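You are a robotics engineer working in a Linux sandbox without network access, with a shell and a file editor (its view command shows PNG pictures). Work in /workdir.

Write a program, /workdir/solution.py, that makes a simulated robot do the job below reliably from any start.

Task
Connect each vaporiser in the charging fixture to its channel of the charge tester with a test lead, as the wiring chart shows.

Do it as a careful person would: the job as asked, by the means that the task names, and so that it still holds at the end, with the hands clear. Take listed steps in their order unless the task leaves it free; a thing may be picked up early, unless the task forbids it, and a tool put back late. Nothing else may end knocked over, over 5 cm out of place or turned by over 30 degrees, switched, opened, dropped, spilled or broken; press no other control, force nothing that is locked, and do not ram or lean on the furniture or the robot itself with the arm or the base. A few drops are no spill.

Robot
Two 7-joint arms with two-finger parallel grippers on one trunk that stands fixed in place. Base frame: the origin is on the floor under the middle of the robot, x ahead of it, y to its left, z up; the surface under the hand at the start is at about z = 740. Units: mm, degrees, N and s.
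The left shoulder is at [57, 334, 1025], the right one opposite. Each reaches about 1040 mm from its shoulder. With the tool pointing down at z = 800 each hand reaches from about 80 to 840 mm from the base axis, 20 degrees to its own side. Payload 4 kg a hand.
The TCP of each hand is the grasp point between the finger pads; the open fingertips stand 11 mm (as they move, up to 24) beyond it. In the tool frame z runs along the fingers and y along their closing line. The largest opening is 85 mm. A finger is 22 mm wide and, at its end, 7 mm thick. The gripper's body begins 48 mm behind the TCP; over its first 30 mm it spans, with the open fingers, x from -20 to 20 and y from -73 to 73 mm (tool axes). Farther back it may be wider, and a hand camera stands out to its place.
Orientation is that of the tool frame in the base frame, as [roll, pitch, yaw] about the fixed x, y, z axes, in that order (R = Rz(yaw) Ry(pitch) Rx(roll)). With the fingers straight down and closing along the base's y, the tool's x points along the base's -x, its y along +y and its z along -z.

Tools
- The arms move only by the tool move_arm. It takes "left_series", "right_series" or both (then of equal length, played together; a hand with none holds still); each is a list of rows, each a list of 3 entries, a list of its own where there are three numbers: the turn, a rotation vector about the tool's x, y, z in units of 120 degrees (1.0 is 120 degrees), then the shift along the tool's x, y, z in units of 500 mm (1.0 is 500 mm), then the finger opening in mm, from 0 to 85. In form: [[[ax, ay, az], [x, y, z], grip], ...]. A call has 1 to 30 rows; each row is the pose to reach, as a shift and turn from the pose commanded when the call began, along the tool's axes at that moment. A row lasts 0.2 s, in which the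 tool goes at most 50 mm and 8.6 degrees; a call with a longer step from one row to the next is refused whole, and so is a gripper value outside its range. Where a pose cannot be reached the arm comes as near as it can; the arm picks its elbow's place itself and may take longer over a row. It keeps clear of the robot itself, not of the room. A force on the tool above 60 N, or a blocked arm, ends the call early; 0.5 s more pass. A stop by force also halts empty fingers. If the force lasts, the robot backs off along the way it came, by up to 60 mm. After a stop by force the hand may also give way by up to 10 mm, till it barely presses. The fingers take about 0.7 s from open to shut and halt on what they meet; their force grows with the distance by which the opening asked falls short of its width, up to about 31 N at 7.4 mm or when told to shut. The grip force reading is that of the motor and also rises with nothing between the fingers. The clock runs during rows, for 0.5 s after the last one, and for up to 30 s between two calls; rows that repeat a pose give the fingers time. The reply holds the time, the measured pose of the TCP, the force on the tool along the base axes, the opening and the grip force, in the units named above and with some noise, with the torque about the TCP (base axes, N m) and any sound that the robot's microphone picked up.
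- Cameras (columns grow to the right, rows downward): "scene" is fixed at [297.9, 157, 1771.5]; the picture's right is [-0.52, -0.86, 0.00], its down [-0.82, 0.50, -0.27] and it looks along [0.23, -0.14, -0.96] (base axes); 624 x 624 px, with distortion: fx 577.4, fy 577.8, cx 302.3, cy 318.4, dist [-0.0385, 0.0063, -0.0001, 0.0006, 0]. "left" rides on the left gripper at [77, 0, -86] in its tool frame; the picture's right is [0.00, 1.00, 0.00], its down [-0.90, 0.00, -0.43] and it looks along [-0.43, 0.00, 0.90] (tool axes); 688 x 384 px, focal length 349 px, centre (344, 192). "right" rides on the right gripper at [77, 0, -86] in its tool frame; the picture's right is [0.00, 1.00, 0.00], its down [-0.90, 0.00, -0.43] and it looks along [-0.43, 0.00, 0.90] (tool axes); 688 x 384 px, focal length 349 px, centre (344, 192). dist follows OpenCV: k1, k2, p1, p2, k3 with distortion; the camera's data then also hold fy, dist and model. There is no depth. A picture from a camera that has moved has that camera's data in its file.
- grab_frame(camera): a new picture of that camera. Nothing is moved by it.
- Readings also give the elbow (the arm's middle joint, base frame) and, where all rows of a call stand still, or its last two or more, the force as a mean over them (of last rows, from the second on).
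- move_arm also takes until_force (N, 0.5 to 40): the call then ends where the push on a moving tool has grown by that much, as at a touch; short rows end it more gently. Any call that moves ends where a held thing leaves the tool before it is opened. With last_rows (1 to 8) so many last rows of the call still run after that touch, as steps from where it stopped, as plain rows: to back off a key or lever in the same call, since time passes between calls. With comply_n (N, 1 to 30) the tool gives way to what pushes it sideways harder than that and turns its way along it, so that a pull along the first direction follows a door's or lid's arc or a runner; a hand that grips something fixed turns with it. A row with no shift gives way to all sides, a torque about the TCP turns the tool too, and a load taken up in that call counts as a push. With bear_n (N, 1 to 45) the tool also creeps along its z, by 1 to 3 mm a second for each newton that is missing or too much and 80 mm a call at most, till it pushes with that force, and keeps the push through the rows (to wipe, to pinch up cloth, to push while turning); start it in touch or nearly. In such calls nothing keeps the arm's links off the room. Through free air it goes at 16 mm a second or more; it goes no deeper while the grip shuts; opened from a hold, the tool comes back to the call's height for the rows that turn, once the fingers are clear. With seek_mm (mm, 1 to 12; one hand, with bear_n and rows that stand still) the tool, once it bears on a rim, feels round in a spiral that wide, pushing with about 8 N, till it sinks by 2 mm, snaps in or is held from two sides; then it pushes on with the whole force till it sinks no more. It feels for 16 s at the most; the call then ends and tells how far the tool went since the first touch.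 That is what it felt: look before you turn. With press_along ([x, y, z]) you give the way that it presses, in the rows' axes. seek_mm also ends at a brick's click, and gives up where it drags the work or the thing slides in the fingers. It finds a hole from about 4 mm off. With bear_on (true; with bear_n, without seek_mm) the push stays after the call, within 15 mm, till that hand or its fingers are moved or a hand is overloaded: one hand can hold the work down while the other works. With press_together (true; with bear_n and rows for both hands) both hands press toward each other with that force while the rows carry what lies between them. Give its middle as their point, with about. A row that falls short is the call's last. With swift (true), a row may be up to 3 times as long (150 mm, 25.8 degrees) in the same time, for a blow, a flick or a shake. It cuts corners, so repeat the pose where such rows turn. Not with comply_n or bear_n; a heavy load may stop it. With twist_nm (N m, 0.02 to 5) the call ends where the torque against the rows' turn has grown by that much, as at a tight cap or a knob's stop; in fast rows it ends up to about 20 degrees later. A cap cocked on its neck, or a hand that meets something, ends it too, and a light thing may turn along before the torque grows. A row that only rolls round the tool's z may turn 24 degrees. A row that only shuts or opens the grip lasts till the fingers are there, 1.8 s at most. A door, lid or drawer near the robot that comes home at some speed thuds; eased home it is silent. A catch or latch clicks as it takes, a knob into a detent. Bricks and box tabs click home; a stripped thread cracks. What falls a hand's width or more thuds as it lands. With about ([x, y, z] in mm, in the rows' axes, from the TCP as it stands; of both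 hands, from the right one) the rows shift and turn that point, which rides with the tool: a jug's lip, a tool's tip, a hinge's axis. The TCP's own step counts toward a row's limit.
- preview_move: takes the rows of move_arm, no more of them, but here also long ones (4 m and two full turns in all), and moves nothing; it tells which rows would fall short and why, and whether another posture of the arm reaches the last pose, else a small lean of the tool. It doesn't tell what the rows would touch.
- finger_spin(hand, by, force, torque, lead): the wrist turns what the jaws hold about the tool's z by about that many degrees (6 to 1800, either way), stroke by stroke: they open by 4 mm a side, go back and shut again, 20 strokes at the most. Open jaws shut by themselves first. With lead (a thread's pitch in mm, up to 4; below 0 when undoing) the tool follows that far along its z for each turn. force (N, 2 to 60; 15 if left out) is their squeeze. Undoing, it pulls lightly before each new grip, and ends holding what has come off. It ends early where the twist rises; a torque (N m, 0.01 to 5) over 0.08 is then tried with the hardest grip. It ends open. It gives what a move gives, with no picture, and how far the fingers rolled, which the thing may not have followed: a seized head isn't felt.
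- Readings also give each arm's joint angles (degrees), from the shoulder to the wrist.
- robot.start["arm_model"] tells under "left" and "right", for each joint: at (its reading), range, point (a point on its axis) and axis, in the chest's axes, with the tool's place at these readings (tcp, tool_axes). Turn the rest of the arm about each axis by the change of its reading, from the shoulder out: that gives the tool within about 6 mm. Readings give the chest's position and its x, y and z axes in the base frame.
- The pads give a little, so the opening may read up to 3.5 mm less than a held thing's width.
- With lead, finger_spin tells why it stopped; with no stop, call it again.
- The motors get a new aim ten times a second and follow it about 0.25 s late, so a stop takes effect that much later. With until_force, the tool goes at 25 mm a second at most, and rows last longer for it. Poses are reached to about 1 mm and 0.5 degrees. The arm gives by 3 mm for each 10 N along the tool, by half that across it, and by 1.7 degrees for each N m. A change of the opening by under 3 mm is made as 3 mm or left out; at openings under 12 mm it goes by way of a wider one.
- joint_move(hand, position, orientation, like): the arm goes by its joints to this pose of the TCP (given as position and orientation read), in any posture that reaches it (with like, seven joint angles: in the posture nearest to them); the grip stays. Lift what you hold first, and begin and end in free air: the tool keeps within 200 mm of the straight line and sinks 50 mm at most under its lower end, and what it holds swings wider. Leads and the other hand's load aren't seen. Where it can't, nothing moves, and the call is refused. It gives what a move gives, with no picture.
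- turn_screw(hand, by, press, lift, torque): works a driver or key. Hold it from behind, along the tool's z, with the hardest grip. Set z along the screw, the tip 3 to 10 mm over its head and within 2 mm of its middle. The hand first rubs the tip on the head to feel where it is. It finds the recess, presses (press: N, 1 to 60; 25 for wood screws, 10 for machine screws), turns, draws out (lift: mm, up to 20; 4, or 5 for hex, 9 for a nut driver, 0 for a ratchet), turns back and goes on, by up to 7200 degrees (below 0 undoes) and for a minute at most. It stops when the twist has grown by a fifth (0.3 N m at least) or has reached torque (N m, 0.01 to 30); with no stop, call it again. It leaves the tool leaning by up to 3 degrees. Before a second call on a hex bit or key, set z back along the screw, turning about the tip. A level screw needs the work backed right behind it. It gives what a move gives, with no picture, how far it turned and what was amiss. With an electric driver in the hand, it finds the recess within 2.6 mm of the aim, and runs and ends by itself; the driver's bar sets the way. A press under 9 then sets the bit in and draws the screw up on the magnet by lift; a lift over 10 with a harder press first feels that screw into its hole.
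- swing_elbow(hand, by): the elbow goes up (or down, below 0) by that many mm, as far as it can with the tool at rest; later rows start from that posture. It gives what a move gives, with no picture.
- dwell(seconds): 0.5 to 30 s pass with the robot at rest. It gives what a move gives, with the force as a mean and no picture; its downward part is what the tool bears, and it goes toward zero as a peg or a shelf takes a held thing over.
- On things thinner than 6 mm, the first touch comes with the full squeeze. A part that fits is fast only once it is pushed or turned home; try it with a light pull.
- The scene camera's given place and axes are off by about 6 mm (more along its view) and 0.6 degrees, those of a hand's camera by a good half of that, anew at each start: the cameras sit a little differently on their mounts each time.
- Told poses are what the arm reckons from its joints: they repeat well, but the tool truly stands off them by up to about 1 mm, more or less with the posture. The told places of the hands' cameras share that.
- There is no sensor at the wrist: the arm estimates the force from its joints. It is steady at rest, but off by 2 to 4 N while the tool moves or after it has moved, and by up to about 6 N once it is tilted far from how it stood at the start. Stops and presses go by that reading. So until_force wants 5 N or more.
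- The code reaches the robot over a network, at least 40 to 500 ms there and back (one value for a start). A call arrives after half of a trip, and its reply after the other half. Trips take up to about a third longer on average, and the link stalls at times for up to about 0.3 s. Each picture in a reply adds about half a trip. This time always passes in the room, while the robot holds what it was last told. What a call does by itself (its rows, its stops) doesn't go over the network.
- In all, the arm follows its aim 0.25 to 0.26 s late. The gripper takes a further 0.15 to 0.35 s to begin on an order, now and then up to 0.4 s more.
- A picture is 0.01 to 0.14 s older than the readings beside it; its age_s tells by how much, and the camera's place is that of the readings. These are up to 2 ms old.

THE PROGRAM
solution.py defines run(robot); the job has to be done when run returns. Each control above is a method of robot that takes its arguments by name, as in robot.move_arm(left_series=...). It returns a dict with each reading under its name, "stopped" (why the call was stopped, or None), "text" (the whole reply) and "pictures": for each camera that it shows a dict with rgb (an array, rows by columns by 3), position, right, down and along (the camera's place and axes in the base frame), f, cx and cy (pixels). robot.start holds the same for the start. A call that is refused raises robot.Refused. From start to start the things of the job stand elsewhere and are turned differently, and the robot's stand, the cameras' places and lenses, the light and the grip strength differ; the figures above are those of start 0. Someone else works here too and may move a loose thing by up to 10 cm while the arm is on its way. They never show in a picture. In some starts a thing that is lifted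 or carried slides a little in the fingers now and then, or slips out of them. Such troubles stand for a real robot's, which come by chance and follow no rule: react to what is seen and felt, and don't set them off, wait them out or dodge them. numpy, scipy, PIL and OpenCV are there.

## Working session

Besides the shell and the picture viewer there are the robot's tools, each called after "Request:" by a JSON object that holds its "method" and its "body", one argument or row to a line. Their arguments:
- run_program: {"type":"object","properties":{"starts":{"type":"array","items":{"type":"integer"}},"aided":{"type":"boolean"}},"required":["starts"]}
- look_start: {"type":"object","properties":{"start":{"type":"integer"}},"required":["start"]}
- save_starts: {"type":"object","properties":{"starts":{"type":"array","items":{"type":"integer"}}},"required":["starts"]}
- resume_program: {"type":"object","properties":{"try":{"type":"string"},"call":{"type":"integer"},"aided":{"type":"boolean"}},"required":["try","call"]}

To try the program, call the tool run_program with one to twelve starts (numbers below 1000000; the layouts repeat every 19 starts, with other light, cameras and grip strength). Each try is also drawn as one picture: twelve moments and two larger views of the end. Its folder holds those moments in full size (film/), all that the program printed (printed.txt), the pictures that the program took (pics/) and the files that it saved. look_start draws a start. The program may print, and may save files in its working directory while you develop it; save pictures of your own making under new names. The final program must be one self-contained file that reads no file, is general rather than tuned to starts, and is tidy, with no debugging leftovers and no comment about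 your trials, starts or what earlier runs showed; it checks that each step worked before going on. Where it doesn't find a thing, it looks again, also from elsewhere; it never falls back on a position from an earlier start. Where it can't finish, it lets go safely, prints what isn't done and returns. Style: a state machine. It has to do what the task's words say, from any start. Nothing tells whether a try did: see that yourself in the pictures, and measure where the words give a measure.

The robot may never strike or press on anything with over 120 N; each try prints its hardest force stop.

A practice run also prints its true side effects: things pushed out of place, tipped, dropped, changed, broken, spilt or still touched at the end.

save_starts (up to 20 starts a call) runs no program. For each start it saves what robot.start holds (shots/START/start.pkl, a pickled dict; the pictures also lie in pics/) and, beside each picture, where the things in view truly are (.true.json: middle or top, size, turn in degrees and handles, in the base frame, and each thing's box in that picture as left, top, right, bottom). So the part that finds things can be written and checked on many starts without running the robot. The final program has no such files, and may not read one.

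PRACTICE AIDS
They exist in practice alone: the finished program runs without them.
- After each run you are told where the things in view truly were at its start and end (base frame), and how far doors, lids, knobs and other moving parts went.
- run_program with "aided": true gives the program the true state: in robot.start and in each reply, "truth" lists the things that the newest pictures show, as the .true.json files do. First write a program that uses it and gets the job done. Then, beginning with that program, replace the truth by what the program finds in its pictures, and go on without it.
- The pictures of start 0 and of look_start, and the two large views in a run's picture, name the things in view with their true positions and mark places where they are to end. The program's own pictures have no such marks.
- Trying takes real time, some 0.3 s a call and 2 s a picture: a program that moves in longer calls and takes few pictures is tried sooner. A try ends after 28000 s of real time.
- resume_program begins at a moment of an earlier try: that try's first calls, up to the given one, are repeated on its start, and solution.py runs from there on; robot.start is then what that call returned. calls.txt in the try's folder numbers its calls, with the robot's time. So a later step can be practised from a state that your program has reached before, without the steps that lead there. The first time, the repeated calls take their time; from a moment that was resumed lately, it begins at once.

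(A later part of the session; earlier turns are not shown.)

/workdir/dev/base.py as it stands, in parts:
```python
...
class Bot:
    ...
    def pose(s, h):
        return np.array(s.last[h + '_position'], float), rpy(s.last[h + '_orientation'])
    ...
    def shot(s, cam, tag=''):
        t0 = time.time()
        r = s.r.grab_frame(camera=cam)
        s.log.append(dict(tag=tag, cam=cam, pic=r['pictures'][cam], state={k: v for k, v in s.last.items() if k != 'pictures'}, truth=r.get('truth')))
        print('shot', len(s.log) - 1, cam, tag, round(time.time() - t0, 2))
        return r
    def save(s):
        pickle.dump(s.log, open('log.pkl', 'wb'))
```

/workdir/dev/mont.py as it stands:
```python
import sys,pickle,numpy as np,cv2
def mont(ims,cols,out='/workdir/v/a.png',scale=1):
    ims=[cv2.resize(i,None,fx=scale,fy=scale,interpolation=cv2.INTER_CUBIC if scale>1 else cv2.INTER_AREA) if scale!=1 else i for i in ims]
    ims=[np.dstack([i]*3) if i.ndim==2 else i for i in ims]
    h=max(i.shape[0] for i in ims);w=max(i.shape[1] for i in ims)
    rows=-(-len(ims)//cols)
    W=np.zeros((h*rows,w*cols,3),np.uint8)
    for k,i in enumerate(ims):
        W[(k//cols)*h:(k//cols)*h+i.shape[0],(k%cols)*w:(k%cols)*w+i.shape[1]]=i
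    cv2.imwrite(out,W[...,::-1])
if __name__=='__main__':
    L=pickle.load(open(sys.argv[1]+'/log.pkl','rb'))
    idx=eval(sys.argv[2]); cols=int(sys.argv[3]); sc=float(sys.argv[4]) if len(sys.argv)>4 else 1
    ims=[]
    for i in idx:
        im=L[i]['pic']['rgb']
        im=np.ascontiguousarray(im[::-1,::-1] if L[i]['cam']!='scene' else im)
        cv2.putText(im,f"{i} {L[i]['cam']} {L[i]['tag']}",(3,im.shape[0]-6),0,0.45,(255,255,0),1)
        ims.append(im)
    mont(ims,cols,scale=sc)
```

View /workdir/v/b.png

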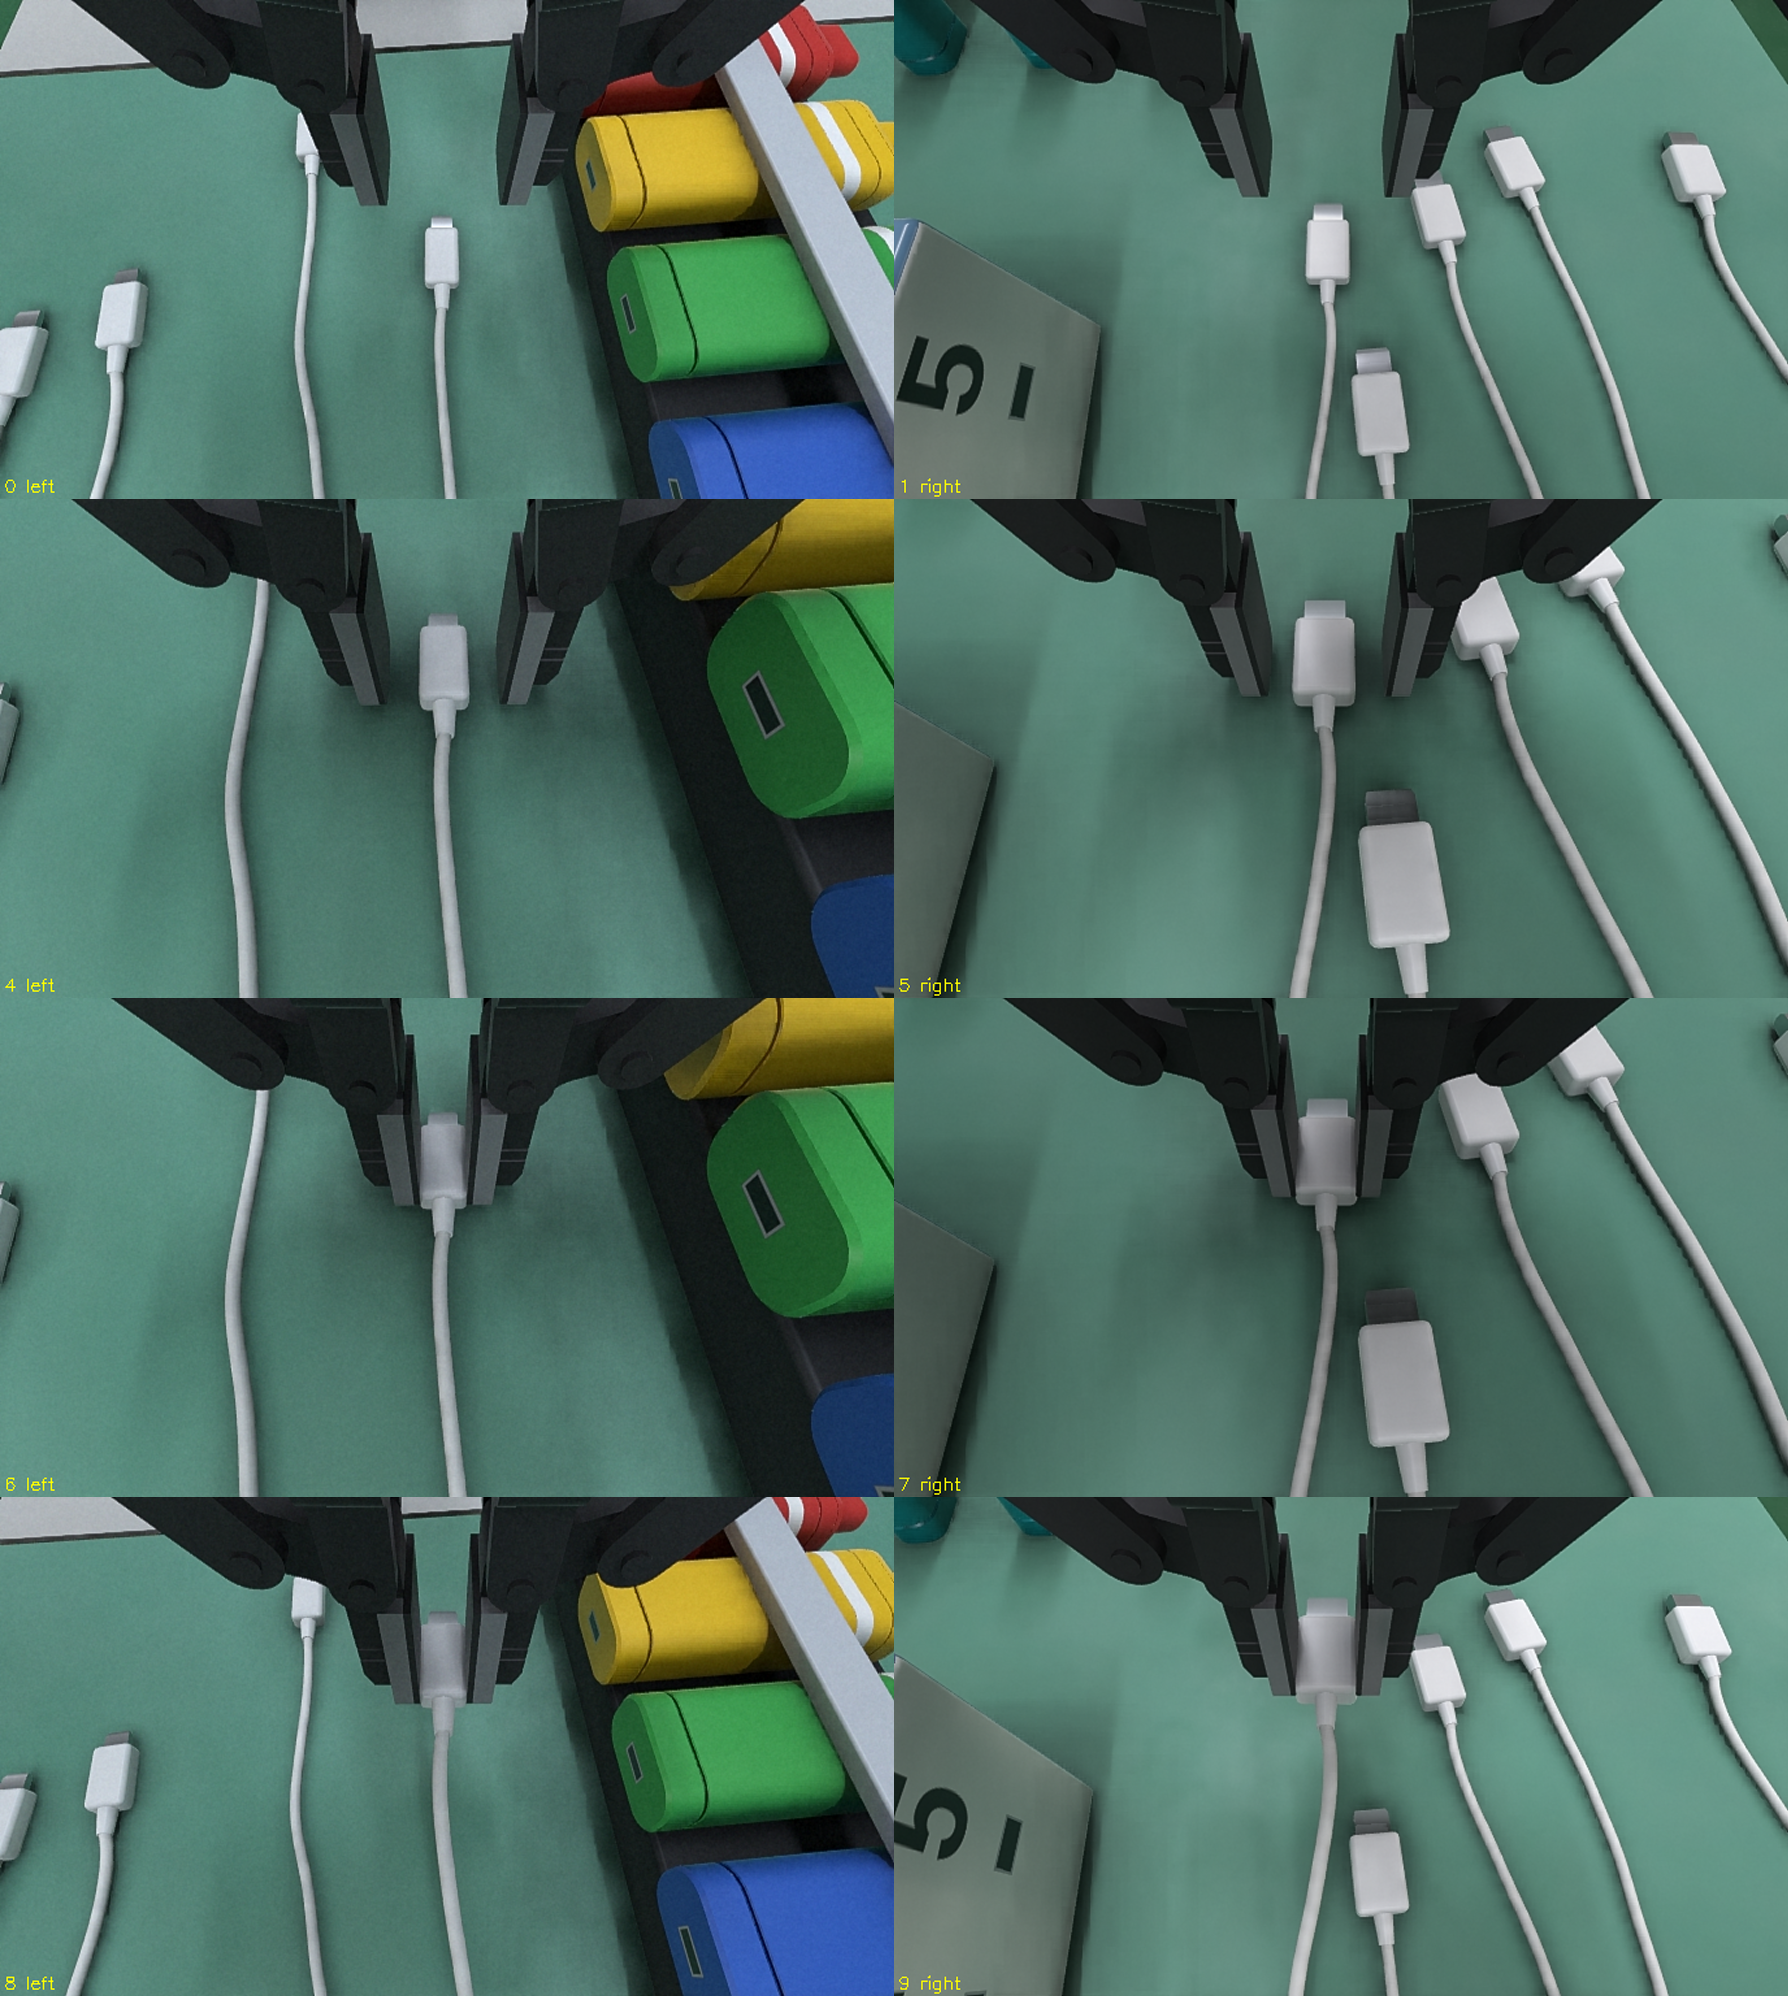

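View /workdir/v/a.png

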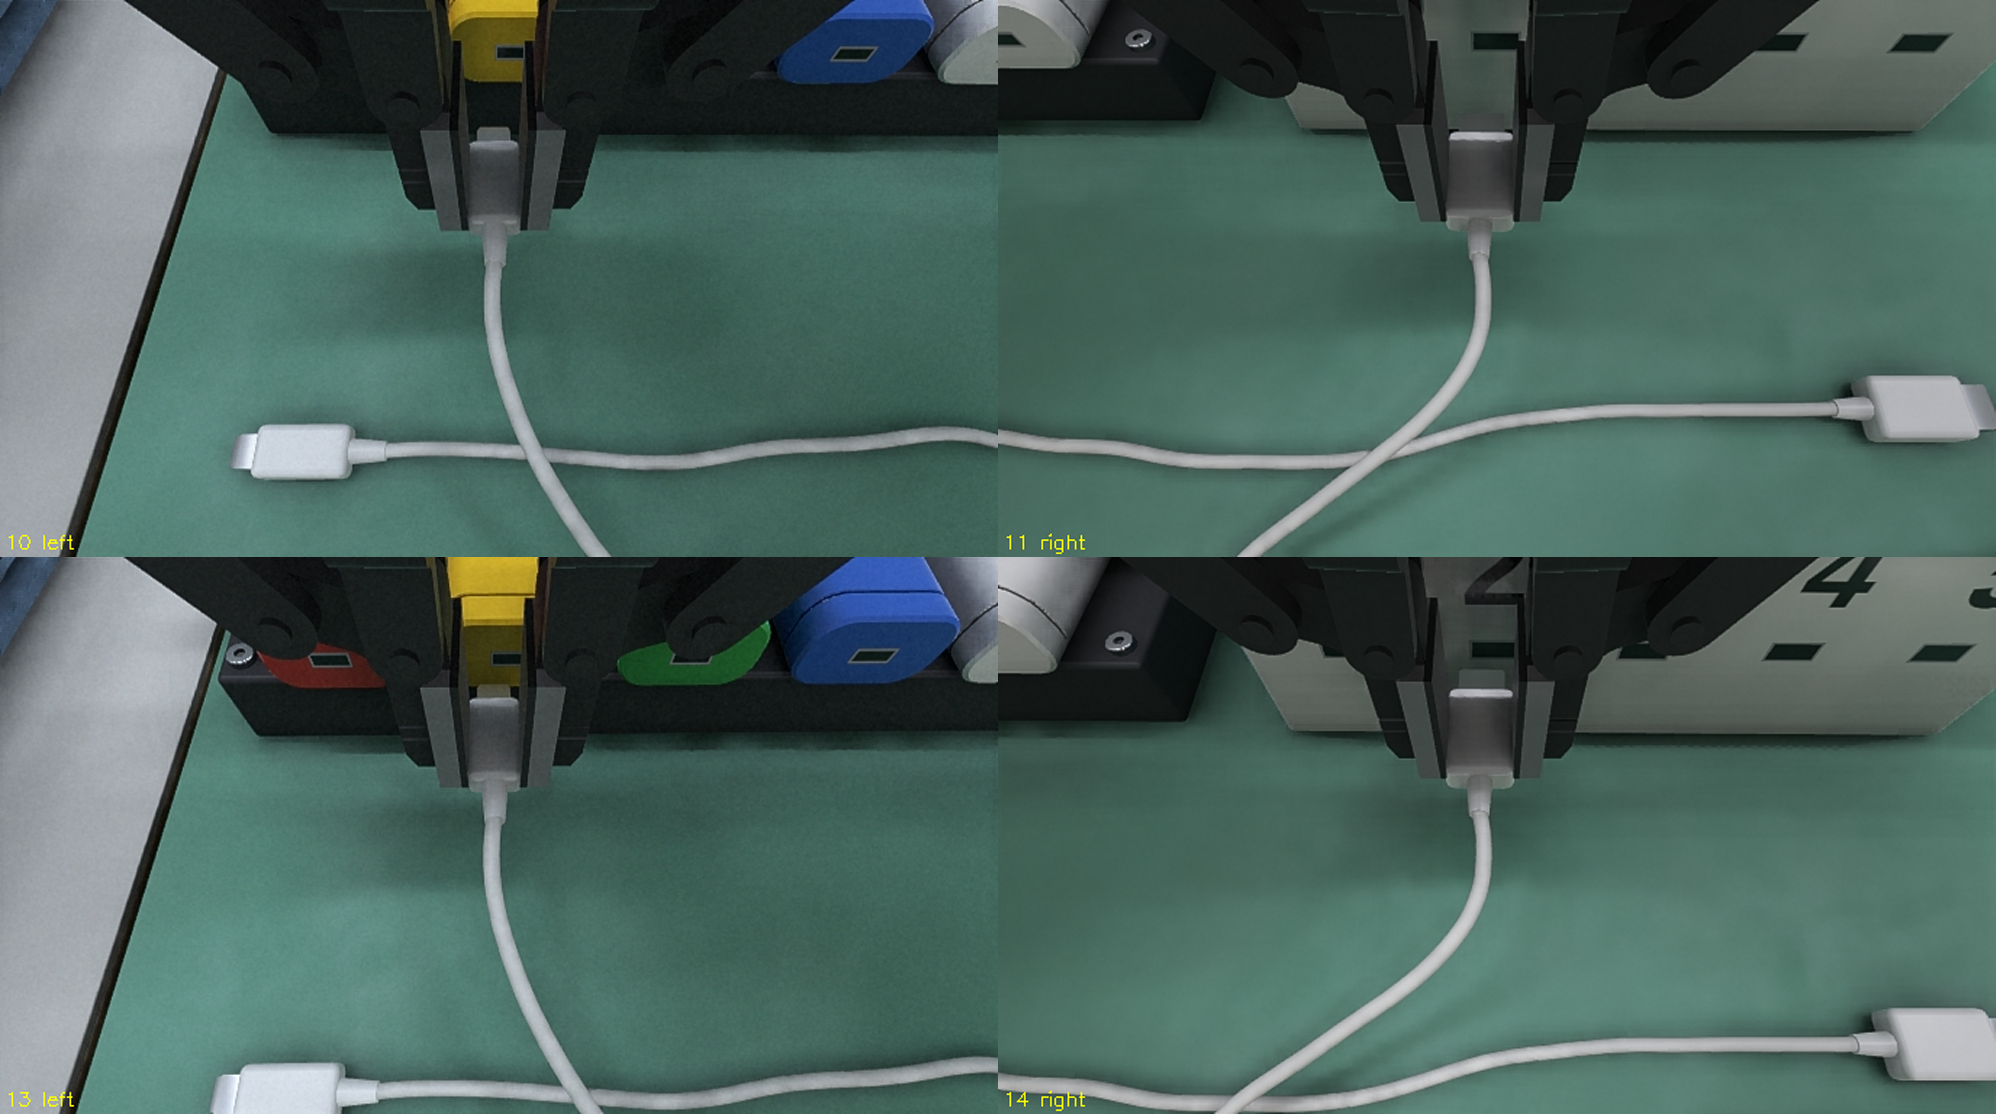

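View /workdir/runs/004_start0/film.png

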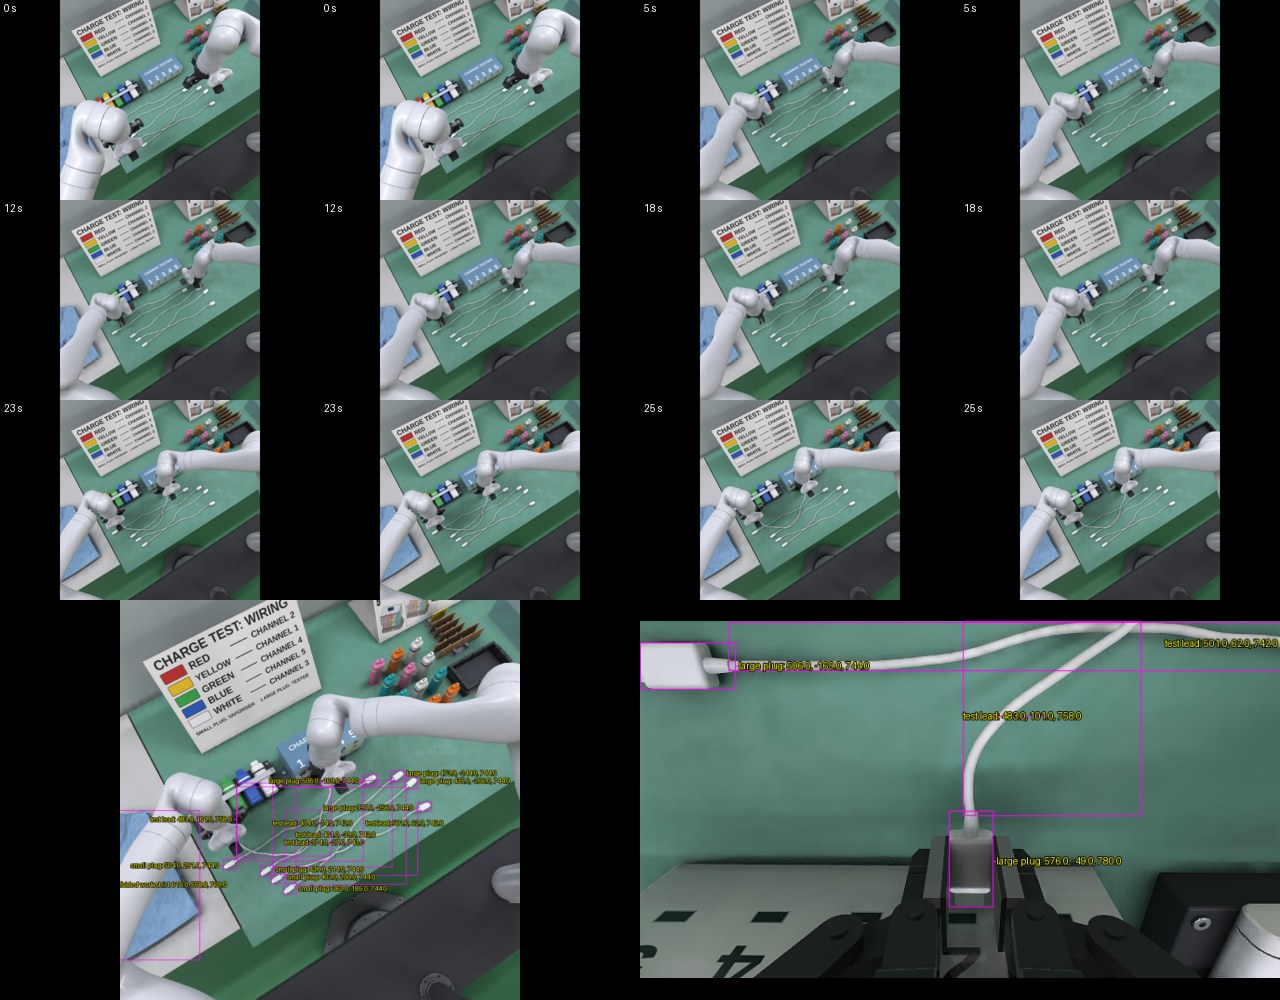

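```bash
cd /workdir; tail -8 runs/004_start0/calls.txt; cat dev/base.py > solution.py; cat >> solution.py <<'EOF'

def rel(b, h, d, n=1, g=None, hold=0, **opts):
    p, R = b.pose(h)
    if g is not None: b.grip[h] = g
    d = R.T @ np.array(d, float)
    rows = [[[0, 0, 0], list(d * k / n / 500), b.grip[h]] for k in range(1, n + 1)]
    b.last = b.r.move_arm(**{h + '_series': rows + [rows[-1]] * hold}, **opts)
    L = b.last
    extra = [l for l in L['text'].split('\n') if not l.startswith(('left', 'right', 'chest', 'clock'))]
    print(h, L[h + '_position'], L[h + '_orientation'], L[h + '_wrist_force'], L[h + '_torque'], L[h + '_gripper_width'], L[h + '_grasp_force'], extra, [(t['centre'], t['yaw'], t['tilt']) for t in L.get('truth', []) if 'plug' in t['name'] and t['centre'][2] > 760 and (t['name'][0] == 's') == (h == 'left')])
def run(robot):
    b = Bot(robot)
    b.last = robot.dwell(seconds=0.5)
    b.grip = {'left': 0, 'right': 0}
    for h, d in (('left', [2, -4.4, 0.8]), ('right', [6, -4.1, 0])):
        rel(b, h, d, 1, hold=2)
        b.shot(h)
        for i in range(24):
            rel(b, h, [1, 0, 0], 1, hold=2)
            if i % 4 == 3: b.shot(h)
            if b.last[h + '_wrist_force'][0] < -30 or b.last[h + '_wrist_force'][0] > 30: break
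        b.shot(h)
        rel(b, h, [0, 0, 0], 1, g=24, hold=3)
        b.shot(h)
        rel(b, h, [0, 0, 30], 2, hold=2)
        b.shot(h)
    b.save()
EOF
```

```text
18 18.8 s grab_frame
19 22.0 s move_arm
20 22.2 s grab_frame
21 22.5 s grab_frame
22 22.8 s grab_frame
23 24.0 s move_arm
24 24.2 s grab_frame
25 24.5 s grab_frame
```

Request:
{"method": "resume_program", "body": {
  "try": "runs/004_start0",
  "call": 25,
  "aided": true
}}

```text
start 0: the program ran to its end; ended at 106 s after 75 calls; force stops 0; side effects: none; picture: runs/005_start0/film.png
truly, at the start (base frame, mm): test lead middle [401.0, -39.0, 742.0]; small plug middle [362.0, 185.0, 744.0], turned 5.0 degrees; large plug middle [435.0, -266.0, 744.0], turned -171.0 degrees; test lead middle [374.0, -27.0, 743.0]; small plug middle [403.0, 200.0, 744.0], turned 0.0 degrees; large plug middle [357.0, -256.0, 744.0], turned 174.0 degrees; test lead middle [454.0, -14.0, 742.0]; small plug middle [437.0, 214.0, 744.0], turned 4.0 degrees; large plug middle [473.0, -244.0, 744.0], turned -176.0 degrees; test lead middle [505.0, 62.0, 742.0]; small plug middle [504.0, 291.0, 744.0], turned 0.0 degrees; large plug middle [506.0, -169.0, 744.0], turned -180.0 degrees; test lead middle [538.0, -1.0, 742.0]; small plug middle [556.0, 227.0, 744.0], turned -5.0 degrees; large plug middle [519.0, -231.0, 744.0], turned 175.0 degrees; pink vaporiser middle [592.0, -365.0, 795.0], turned -96.0 degrees
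truly, at the end (base frame, mm): test lead middle [401.0, -39.0, 742.0]; small plug middle [362.0, 185.0, 744.0], turned 5.0 degrees; large plug middle [435.0, -266.0, 744.0], turned -171.0 degrees; test lead middle [374.0, -27.0, 743.0]; small plug middle [403.0, 200.0, 744.0], turned 0.0 degrees; large plug middle [357.0, -256.0, 744.0], turned 174.0 degrees; test lead middle [454.0, -14.0, 742.0]; small plug middle [437.0, 214.0, 744.0], turned 5.0 degrees; large plug middle [473.0, -244.0, 744.0], turned -176.0 degrees; test lead middle [501.0, 62.0, 742.0]; small plug middle [504.0, 291.0, 744.0], turned 0.0 degrees; large plug middle [506.0, -169.0, 744.0], turned -180.0 degrees; test lead middle [499.0, 96.0, 758.0]; small plug middle [594.0, 238.0, 780.0], turned -90.0 degrees; large plug middle [594.0, -53.0, 780.0], turned -90.0 degrees; pink vaporiser middle [592.0, -365.0, 795.0], turned -96.0 degrees
.8, -0.3, -179.9] [-7.8, -2.6, 2.4] [0.23, -0.06, -0.05] 16.8 30.7 [] [([587.0, -53.0, 780.0], -90.0, 90)]
right [587.3, -53.4, 800.9] [-179.7, -0.4, -179.9] [-10.5, -3.5, 3.0] [0.19, -0.24, -0.02] 16.8 31.3 [] [([588.0, -53.0, 780.0], -90.0, 90)]
right [587.4, -53.4, 800.9] [-179.7, -0.4, -179.9] [-11.8, -3.9, 3.4] [0.2, -0.23, -0.02] 16.8 30.7 [] [([588.0, -53.0, 780.0], -90.0, 90)]
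shot 13 right  0.53
right [587.7, -53.4, 801.0] [-179.7, -0.5, -179.9] [-12.4, -2.9, 3.6] [0.08, -0.21, -0.04] 16.8 30.3 [] [([589.0, -53.0, 780.0], -90.0, 89)]
right [587.8, -53.4, 801.0] [-179.7, -0.5, -179.9] [-13.0, -2.9, 3.8] [0.06, -0.22, -0.06] 16.8 30.8 [] [([589.0, -53.0, 780.0], -90.0, 89)]
right [588.4, -53.4, 800.9] [-179.7, -0.7, -179.9] [-15.1, -4.7, 4.2] [0.21, -0.24, -0.02] 16.8 31.2 [] [([589.0, -53.0, 780.0], -90.0, 89)]
right [588.5, -53.4, 801.0] [-179.7, -0.8, -179.9] [-17.1, -4.5, 4.6] [0.2, -0.22, -0.02] 16.8 30.4 [] [([589.0, -53.0, 780.0], -90.0, 89)]
shot 14 right  0.69
right [588.6, -53.4, 801.0] [-179.6, -0.9, -179.9] [-18.3, -5.6, 5.1] [0.16, -0.21, -0.06] 16.8 30.4 [] [([589.0, -53.0, 780.0], -90.0, 89)]
right [591.5, -53.2, 800.7] [-179.7, -0.7, -179.9] [-14.0, -2.9, 3.7] [0.02, -0.23, 0.01] 16.8 31.3 [] [([592.0, -53.0, 780.0], -90.0, 89)]
right [592.8, -53.1, 800.6] [-179.7, -0.3, 179.9] [-14.4, -3.8, 6.8] [-0.06, 0.07, -0.01] 16.8 30.9 ['heard: snap'] [([594.0, -53.0, 780.0], -90.0, 90)]
right [592.9, -53.1, 800.6] [-179.7, -0.1, 179.9] [-13.9, -4.7, 4.8] [0.12, -0.08, -0.16] 16.8 30.6 [] [([594.0, -53.0, 780.0], -90.0, 90)]
shot 15 right  0.55
right [592.9, -53.2, 800.5] [-179.8, 0.0, 179.9] [-18.0, -5.0, 4.4] [0.31, -0.87, -0.41] 16.8 31.0 [] [([594.0, -53.0, 780.0], -90.0, 90)]
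right [592.9, -53.1, 800.5] [-179.7, -0.1, 179.9] [-22.4, -6.2, 10.0] [-0.22, -1.13, 0.06] 16.8 30.9 [] [([594.0, -53.0, 780.0], -90.0, 90)]
right [592.9, -53.1, 800.5] [-179.7, -0.1, 179.9] [-25.9, -4.6, 8.9] [-0.21, -1.42, -0.67] 16.8 30.4 [] [([594.0, -53.0, 780.0], -90.0, 90)]
right [592.9, -53.1, 800.5] [-179.6, 0.0, 179.9] [-21.2, -4.5, 6.3] [-0.34, 0.02, -0.28] 16.8 30.8 [] [([594.0, -53.0, 780.0], -90.0, 90)]
shot 16 right  0.57
shot 17 right  0.62
right [593.0, -53.1, 800.6] [-179.6, 0.0, 179.9] [-0.4, -0.6, 2.3] [0.04, -0.13, -0.14] 24.1 0.2 [] [([594.0, -53.0, 780.0], -90.0, 90)]
shot 18 right  0.66
right [596.2, -53.0, 822.5] [180.0, -0.9, 179.9] [-9.9, -1.9, -7.7] [0.51, -0.03, -0.47] 23.5 0.1 [] [([594.0, -53.0, 780.0], -90.0, 90)]
shot 19 right  0.44
```

```bash
cd /workdir; cat runs/005_start0/printed.txt | cut -c1-220;  python3 dev/mont.py runs/005_start0 "[0,10,6,16,8,18,9,19]" 2 1.3
```

```text
left [580.8, 238.3, 801.3] [179.8, 0.2, 179.9] [1.4, 0.9, -1.1] [-0.15, 0.29, 0.06] 13.2 30.7 [] [([581.0, 239.0, 780.0], -90.0, 90)]
shot 0 left  0.67
left [581.7, 238.0, 801.3] [179.8, 0.2, 179.9] [1.7, 0.5, -0.9] [-0.12, 0.36, 0.11] 13.2 30.8 [] [([582.0, 238.0, 780.0], -90.0, 90)]
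left [582.2, 238.8, 801.3] [179.8, 0.2, 179.9] [1.5, 0.2, -1.2] [-0.03, 0.27, 0.04] 13.2 30.8 [] [([582.0, 239.0, 780.0], -90.0, 90)]
left [583.4, 238.4, 801.2] [179.8, 0.2, 179.9] [1.4, 0.1, -1.4] [0.02, 0.3, 0.05] 12.9 30.7 [] [([584.0, 238.0, 780.0], -90.0, 90)]
left [584.7, 238.8, 801.5] [179.8, 0.2, 179.9] [1.2, -0.6, -1.1] [-0.04, 0.24, 0.0] 12.9 30.6 [] [([585.0, 239.0, 780.0], -90.0, 90)]
shot 1 left  0.67
left [585.7, 238.2, 801.2] [179.8, 0.2, 179.9] [1.0, -0.4, -1.6] [-0.06, 0.13, 0.04] 12.9 30.3 [] [([586.0, 238.0, 780.0], -90.0, 90)]
left [586.1, 238.1, 801.2] [179.8, 0.2, 180.0] [-0.8, 0.6, -1.0] [0.01, 0.16, 0.08] 12.9 31.1 [] [([586.0, 238.0, 780.0], -90.0, 90)]
left [586.5, 238.2, 801.4] [179.8, 0.1, 179.9] [-2.0, -0.4, -0.6] [0.08, 0.17, 0.06] 12.9 30.9 [] [([587.0, 238.0, 780.0], -90.0, 90)]
left [586.7, 238.2, 801.4] [179.8, 0.0, 179.9] [-2.5, -0.2, -0.6] [0.08, 0.17, 0.07] 12.9 30.6 [] [([587.0, 238.0, 780.0], -90.0, 90)]
shot 2 left  0.68
left [587.4, 238.0, 801.3] [179.9, -0.1, 179.8] [-3.8, -0.7, 0.0] [0.15, 0.21, 0.04] 12.9 31.3 [] [([588.0, 238.0, 780.0], -90.0, 90)]
left [587.7, 237.9, 801.3] [179.8, -0.1, 179.8] [-4.4, -0.6, 0.3] [0.16, 0.21, 0.04] 12.9 30.7 [] [([588.0, 238.0, 780.0], -90.0, 90)]
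left [588.2, 237.8, 801.5] [179.8, -0.2, 179.9] [-5.8, 0.2, 0.7] [0.09, 0.25, 0.05] 12.9 30.6 [] [([588.0, 238.0, 780.0], -90.0, 90)]
left [588.2, 237.8, 801.5] [179.8, -0.3, 179.8] [-6.9, -0.6, 0.9] [0.09, 0.28, 0.0] 12.9 30.7 [] [([588.0, 238.0, 780.0], -90.0, 90)]
shot 3 left  0.63
left [588.6, 237.7, 801.5] [179.8, -0.5, 179.8] [-8.7, -0.1, 1.7] [0.11, 0.28, 0.02] 12.9 31.1 [] [([589.0, 238.0, 780.0], -90.0, 89)]
left [589.1, 237.7, 801.4] [179.7, -0.5, 179.9] [-8.8, 0.6, 2.2] [0.09, 0.32, 0.02] 12.9 30.7 [] [([589.0, 238.0, 780.0], -90.0, 89)]
left [589.2, 237.7, 801.5] [179.8, -0.6, 179.8] [-11.2, 0.1, 2.7] [0.05, 0.35, 0.02] 12.9 30.6 [] [([589.0, 238.0, 780.0], -90.0, 89)]
left [589.5, 237.7, 801.5] [179.7, -0.7, 179.8] [-12.4, 1.2, 3.5] [0.01, 0.42, 0.04] 12.9 30.9 [] [([590.0, 238.0, 780.0], -90.0, 89)]
shot 4 left  0.6
left [589.6, 237.8, 801.5] [179.8, -0.8, 179.7] [-13.8, 0.5, 3.8] [0.0, 0.43, 0.03] 12.9 31.1 [] [([590.0, 238.0, 780.0], -90.0, 89)]
left [589.6, 237.7, 801.6] [179.7, -0.9, 179.7] [-15.5, 1.2, 4.4] [0.04, 0.45, 0.03] 12.9 31.3 [] [([590.0, 238.0, 780.0], -90.0, 89)]
left [592.3, 237.9, 801.5] [179.7, -0.8, 179.7] [-12.8, 1.6, 2.3] [-0.06, 0.39, -0.03] 12.9 30.6 ['heard: snap'] [([592.0, 238.0, 780.0], -90.0, 89)]
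left [593.6, 237.8, 801.4] [179.7, -0.7, 179.9] [-12.5, 2.0, 2.9] [-0.01, 0.35, 0.02] 12.9 30.9 [] [([594.0, 238.0, 780.0], -90.0, 89)]
shot 5 left  0.6
left [593.6, 237.8, 801.4] [179.7, -0.7, 179.9] [-13.4, 2.0, 3.2] [-0.02, 0.32, 0.03] 12.9 31.7 [] [([594.0, 238.0, 780.0], -90.0, 89)]
left [593.7, 237.8, 801.5] [179.7, -0.8, 179.8] [-16.2, 2.2, 3.9] [-0.02, 0.35, 0.06] 12.9 30.7 [] [([594.0, 238.0, 780.0], -90.0, 89)]
left [593.7, 237.8, 801.5] [179.6, -0.9, 179.8] [-18.1, 3.0, 4.6] [-0.03, 0.36, 0.04] 12.9 30.4 [] [([594.0, 238.0, 780.0], -90.0, 89)]
left [593.8, 237.8, 801.5] [179.6, -1.1, 179.8] [-20.7, 2.8, 5.2] [-0.03, 0.39, 0.06] 12.9 30.9 [] [([594.0, 238.0, 780.0], -90.0, 89)]
shot 6 left  0.6
shot 7 left  0.67
left [593.8, 237.8, 801.6] [179.6, -1.1, 179.9] [0.9, 0.1, -0.5] [-0.07, 0.1, -0.05] 24.1 0.1 [] [([594.0, 238.0, 780.0], -90.0, 89)]
shot 8 left  0.82
left [603.5, 238.7, 831.2] [179.7, 0.0, 179.9] [2.1, 0.4, 0.0] [-0.17, 0.26, 0.0] 24.1 0.1 [] [([594.0, 238.0, 780.0], -90.0, 89)]
shot 9 left  0.54
right [580.9, -54.2, 800.8] [-179.9, 0.3, 180.0] [0.2, -1.0, 0.8] [0.11, -0.06, -0.08] 16.8 30.7 [] [([582.0, -54.0, 780.0], -90.0, 90)]
shot 10 right  0.5
right [581.7, -53.4, 800.5] [-179.9, 0.3, 180.0] [1.3, 0.4, 1.3] [-0.05, 0.02, 0.0] 16.8 30.7 [] [([583.0, -53.0, 780.0], -90.0, 90)]
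right [583.1, -54.2, 800.5] [-179.9, 0.3, 180.0] [0.1, -1.8, 0.9] [0.28, -0.09, -0.11] 16.8 30.8 [] [([584.0, -54.0, 780.0], -90.0, 90)]
right [583.9, -53.5, 800.3] [-179.9, 0.2, 180.0] [-1.3, -1.0, 2.1] [0.17, -0.16, -0.04] 16.8 30.4 [] [([585.0, -53.0, 780.0], -90.0, 90)]
right [584.0, -53.5, 800.3] [-179.9, 0.2, 180.0] [-1.5, -0.8, 1.9] [0.21, -0.19, -0.03] 16.8 30.8 [] [([585.0, -53.0, 780.0], -90.0, 90)]
shot 11 right  0.54
right [584.8, -53.7, 800.5] [-179.8, 0.1, 180.0] [-3.6, -2.0, 2.8] [0.23, -0.23, -0.03] 16.8 30.3 [] [([586.0, -53.0, 780.0], -90.0, 90)]
right [585.2, -53.7, 800.6] [-179.8, 0.0, 180.0] [-4.0, -1.5, 2.2] [0.2, -0.17, -0.03] 16.8 30.6 [] [([586.0, -53.0, 780.0], -90.0, 90)]
right [585.4, -53.7, 800.5] [-179.8, 0.0, 180.0] [-4.6, -1.6, 2.3] [0.2, -0.22, -0.03] 16.8 30.8 [] [([586.0, -53.0, 780.0], -90.0, 90)]
right [586.2, -53.5, 800.6] [-179.8, -0.1, -180.0] [-5.9, -2.6, 1.9] [0.23, -0.2, -0.08] 16.8 30.7 [] [([587.0, -53.0, 780.0], -90.0, 90)]
shot 12 right  0.55
right [586.3, -53.5, 800.6] [-179.7, -0.2, -180.0] [-7.1, -3.0, 2.2] [0.22, -0.18, -0.07] 16.8 30.5 [] [([587.0, -53.0, 780.0], -90.0, 90)]
right [586.6, -53.4, 800.7] [-179.8, -0.3, -179.9] [-7.8, -2.6, 2.4] [0.23, -0.06, -0.05] 16.8 30.7 [] [([587.0, -53.0, 780.0], -90.0, 90)]
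right [587.3, -53.4, 800.9] [-179.7, -0.4, -179.9] [-10.5, -3.5, 3.0] [0.19, -0.24, -0.02] 16.8 31.3 [] [([588.0, -53.0, 780.0], -90.0, 90)]
right [587.4, -53.4, 800.9] [-179.7, -0.4, -179.9] [-11.8, -3.9, 3.4] [0.2, -0.23, -0.02] 16.8 30.7 [] [([588.0, -53.0, 780.0], -90.0, 90)]
shot 13 right  0.53
right [587.7, -53.4, 801.0] [-179.7, -0.5, -179.9] [-12.4, -2.9, 3.6] [0.08, -0.21, -0.04] 16.8 30.3 [] [([589.0, -53.0, 780.0], -90.0, 89)]
right [587.8, -53.4, 801.0] [-179.7, -0.5, -179.9] [-13.0, -2.9, 3.8] [0.06, -0.22, -0.06] 16.8 30.8 [] [([589.0, -53.0, 780.0], -90.0, 89)]
right [588.4, -53.4, 800.9] [-179.7, -0.7, -179.9] [-15.1, -4.7, 4.2] [0.21, -0.24, -0.02] 16.8 31.2 [] [([589.0, -53.0, 780.0], -90.0, 89)]
right [588.5, -53.4, 801.0] [-179.7, -0.8, -179.9] [-17.1, -4.5, 4.6] [0.2, -0.22, -0.02] 16.8 30.4 [] [([589.0, -53.0, 780.0], -90.0, 89)]
shot 14 right  0.69
right [588.6, -53.4, 801.0] [-179.6, -0.9, -179.9] [-18.3, -5.6, 5.1] [0.16, -0.21, -0.06] 16.8 30.4 [] [([589.0, -53.0, 780.0], -90.0, 89)]
right [591.5, -53.2, 800.7] [-179.7, -0.7, -179.9] [-14.0, -2.9, 3.7] [0.02, -0.23, 0.01] 16.8 31.3 [] [([592.0, -53.0, 780.0], -90.0, 89)]
right [592.8, -53.1, 800.6] [-179.7, -0.3, 179.9] [-14.4, -3.8, 6.8] [-0.06, 0.07, -0.01] 16.8 30.9 ['heard: snap'] [([594.0, -53.0, 780.0], -90.0, 90)]
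right [592.9, -53.1, 800.6] [-179.7, -0.1, 179.9] [-13.9, -4.7, 4.8] [0.12, -0.08, -0.16] 16.8 30.6 [] [([594.0, -53.0, 780.0], -90.0, 90)]
shot 15 right  0.55
right [592.9, -53.2, 800.5] [-179.8, 0.0, 179.9] [-18.0, -5.0, 4.4] [0.31, -0.87, -0.41] 16.8 31.0 [] [([594.0, -53.0, 780.0], -90.0, 90)]
right [592.9, -53.1, 800.5] [-179.7, -0.1, 179.9] [-22.4, -6.2, 10.0] [-0.22, -1.13, 0.06] 16.8 30.9 [] [([594.0, -53.0, 780.0], -90.0, 90)]
right [592.9, -53.1, 800.5] [-179.7, -0.1, 179.9] [-25.9, -4.6, 8.9] [-0.21, -1.42, -0.67] 16.8 30.4 [] [([594.0, -53.0, 780.0], -90.0, 90)]
right [592.9, -53.1, 800.5] [-179.6, 0.0, 179.9] [-21.2, -4.5, 6.3] [-0.34, 0.02, -0.28] 16.8 30.8 [] [([594.0, -53.0, 780.0], -90.0, 90)]
shot 16 right  0.57
shot 17 right  0.62
right [593.0, -53.1, 800.6] [-179.6, 0.0, 179.9] [-0.4, -0.6, 2.3] [0.04, -0.13, -0.14] 24.1 0.2 [] [([594.0, -53.0, 780.0], -90.0, 90)]
shot 18 right  0.66
right [596.2, -53.0, 822.5] [180.0, -0.9, 179.9] [-9.9, -1.9, -7.7] [0.51, -0.03, -0.47] 23.5 0.1 [] [([594.0, -53.0, 780.0], -90.0, 90)]
shot 19 right  0.44
```

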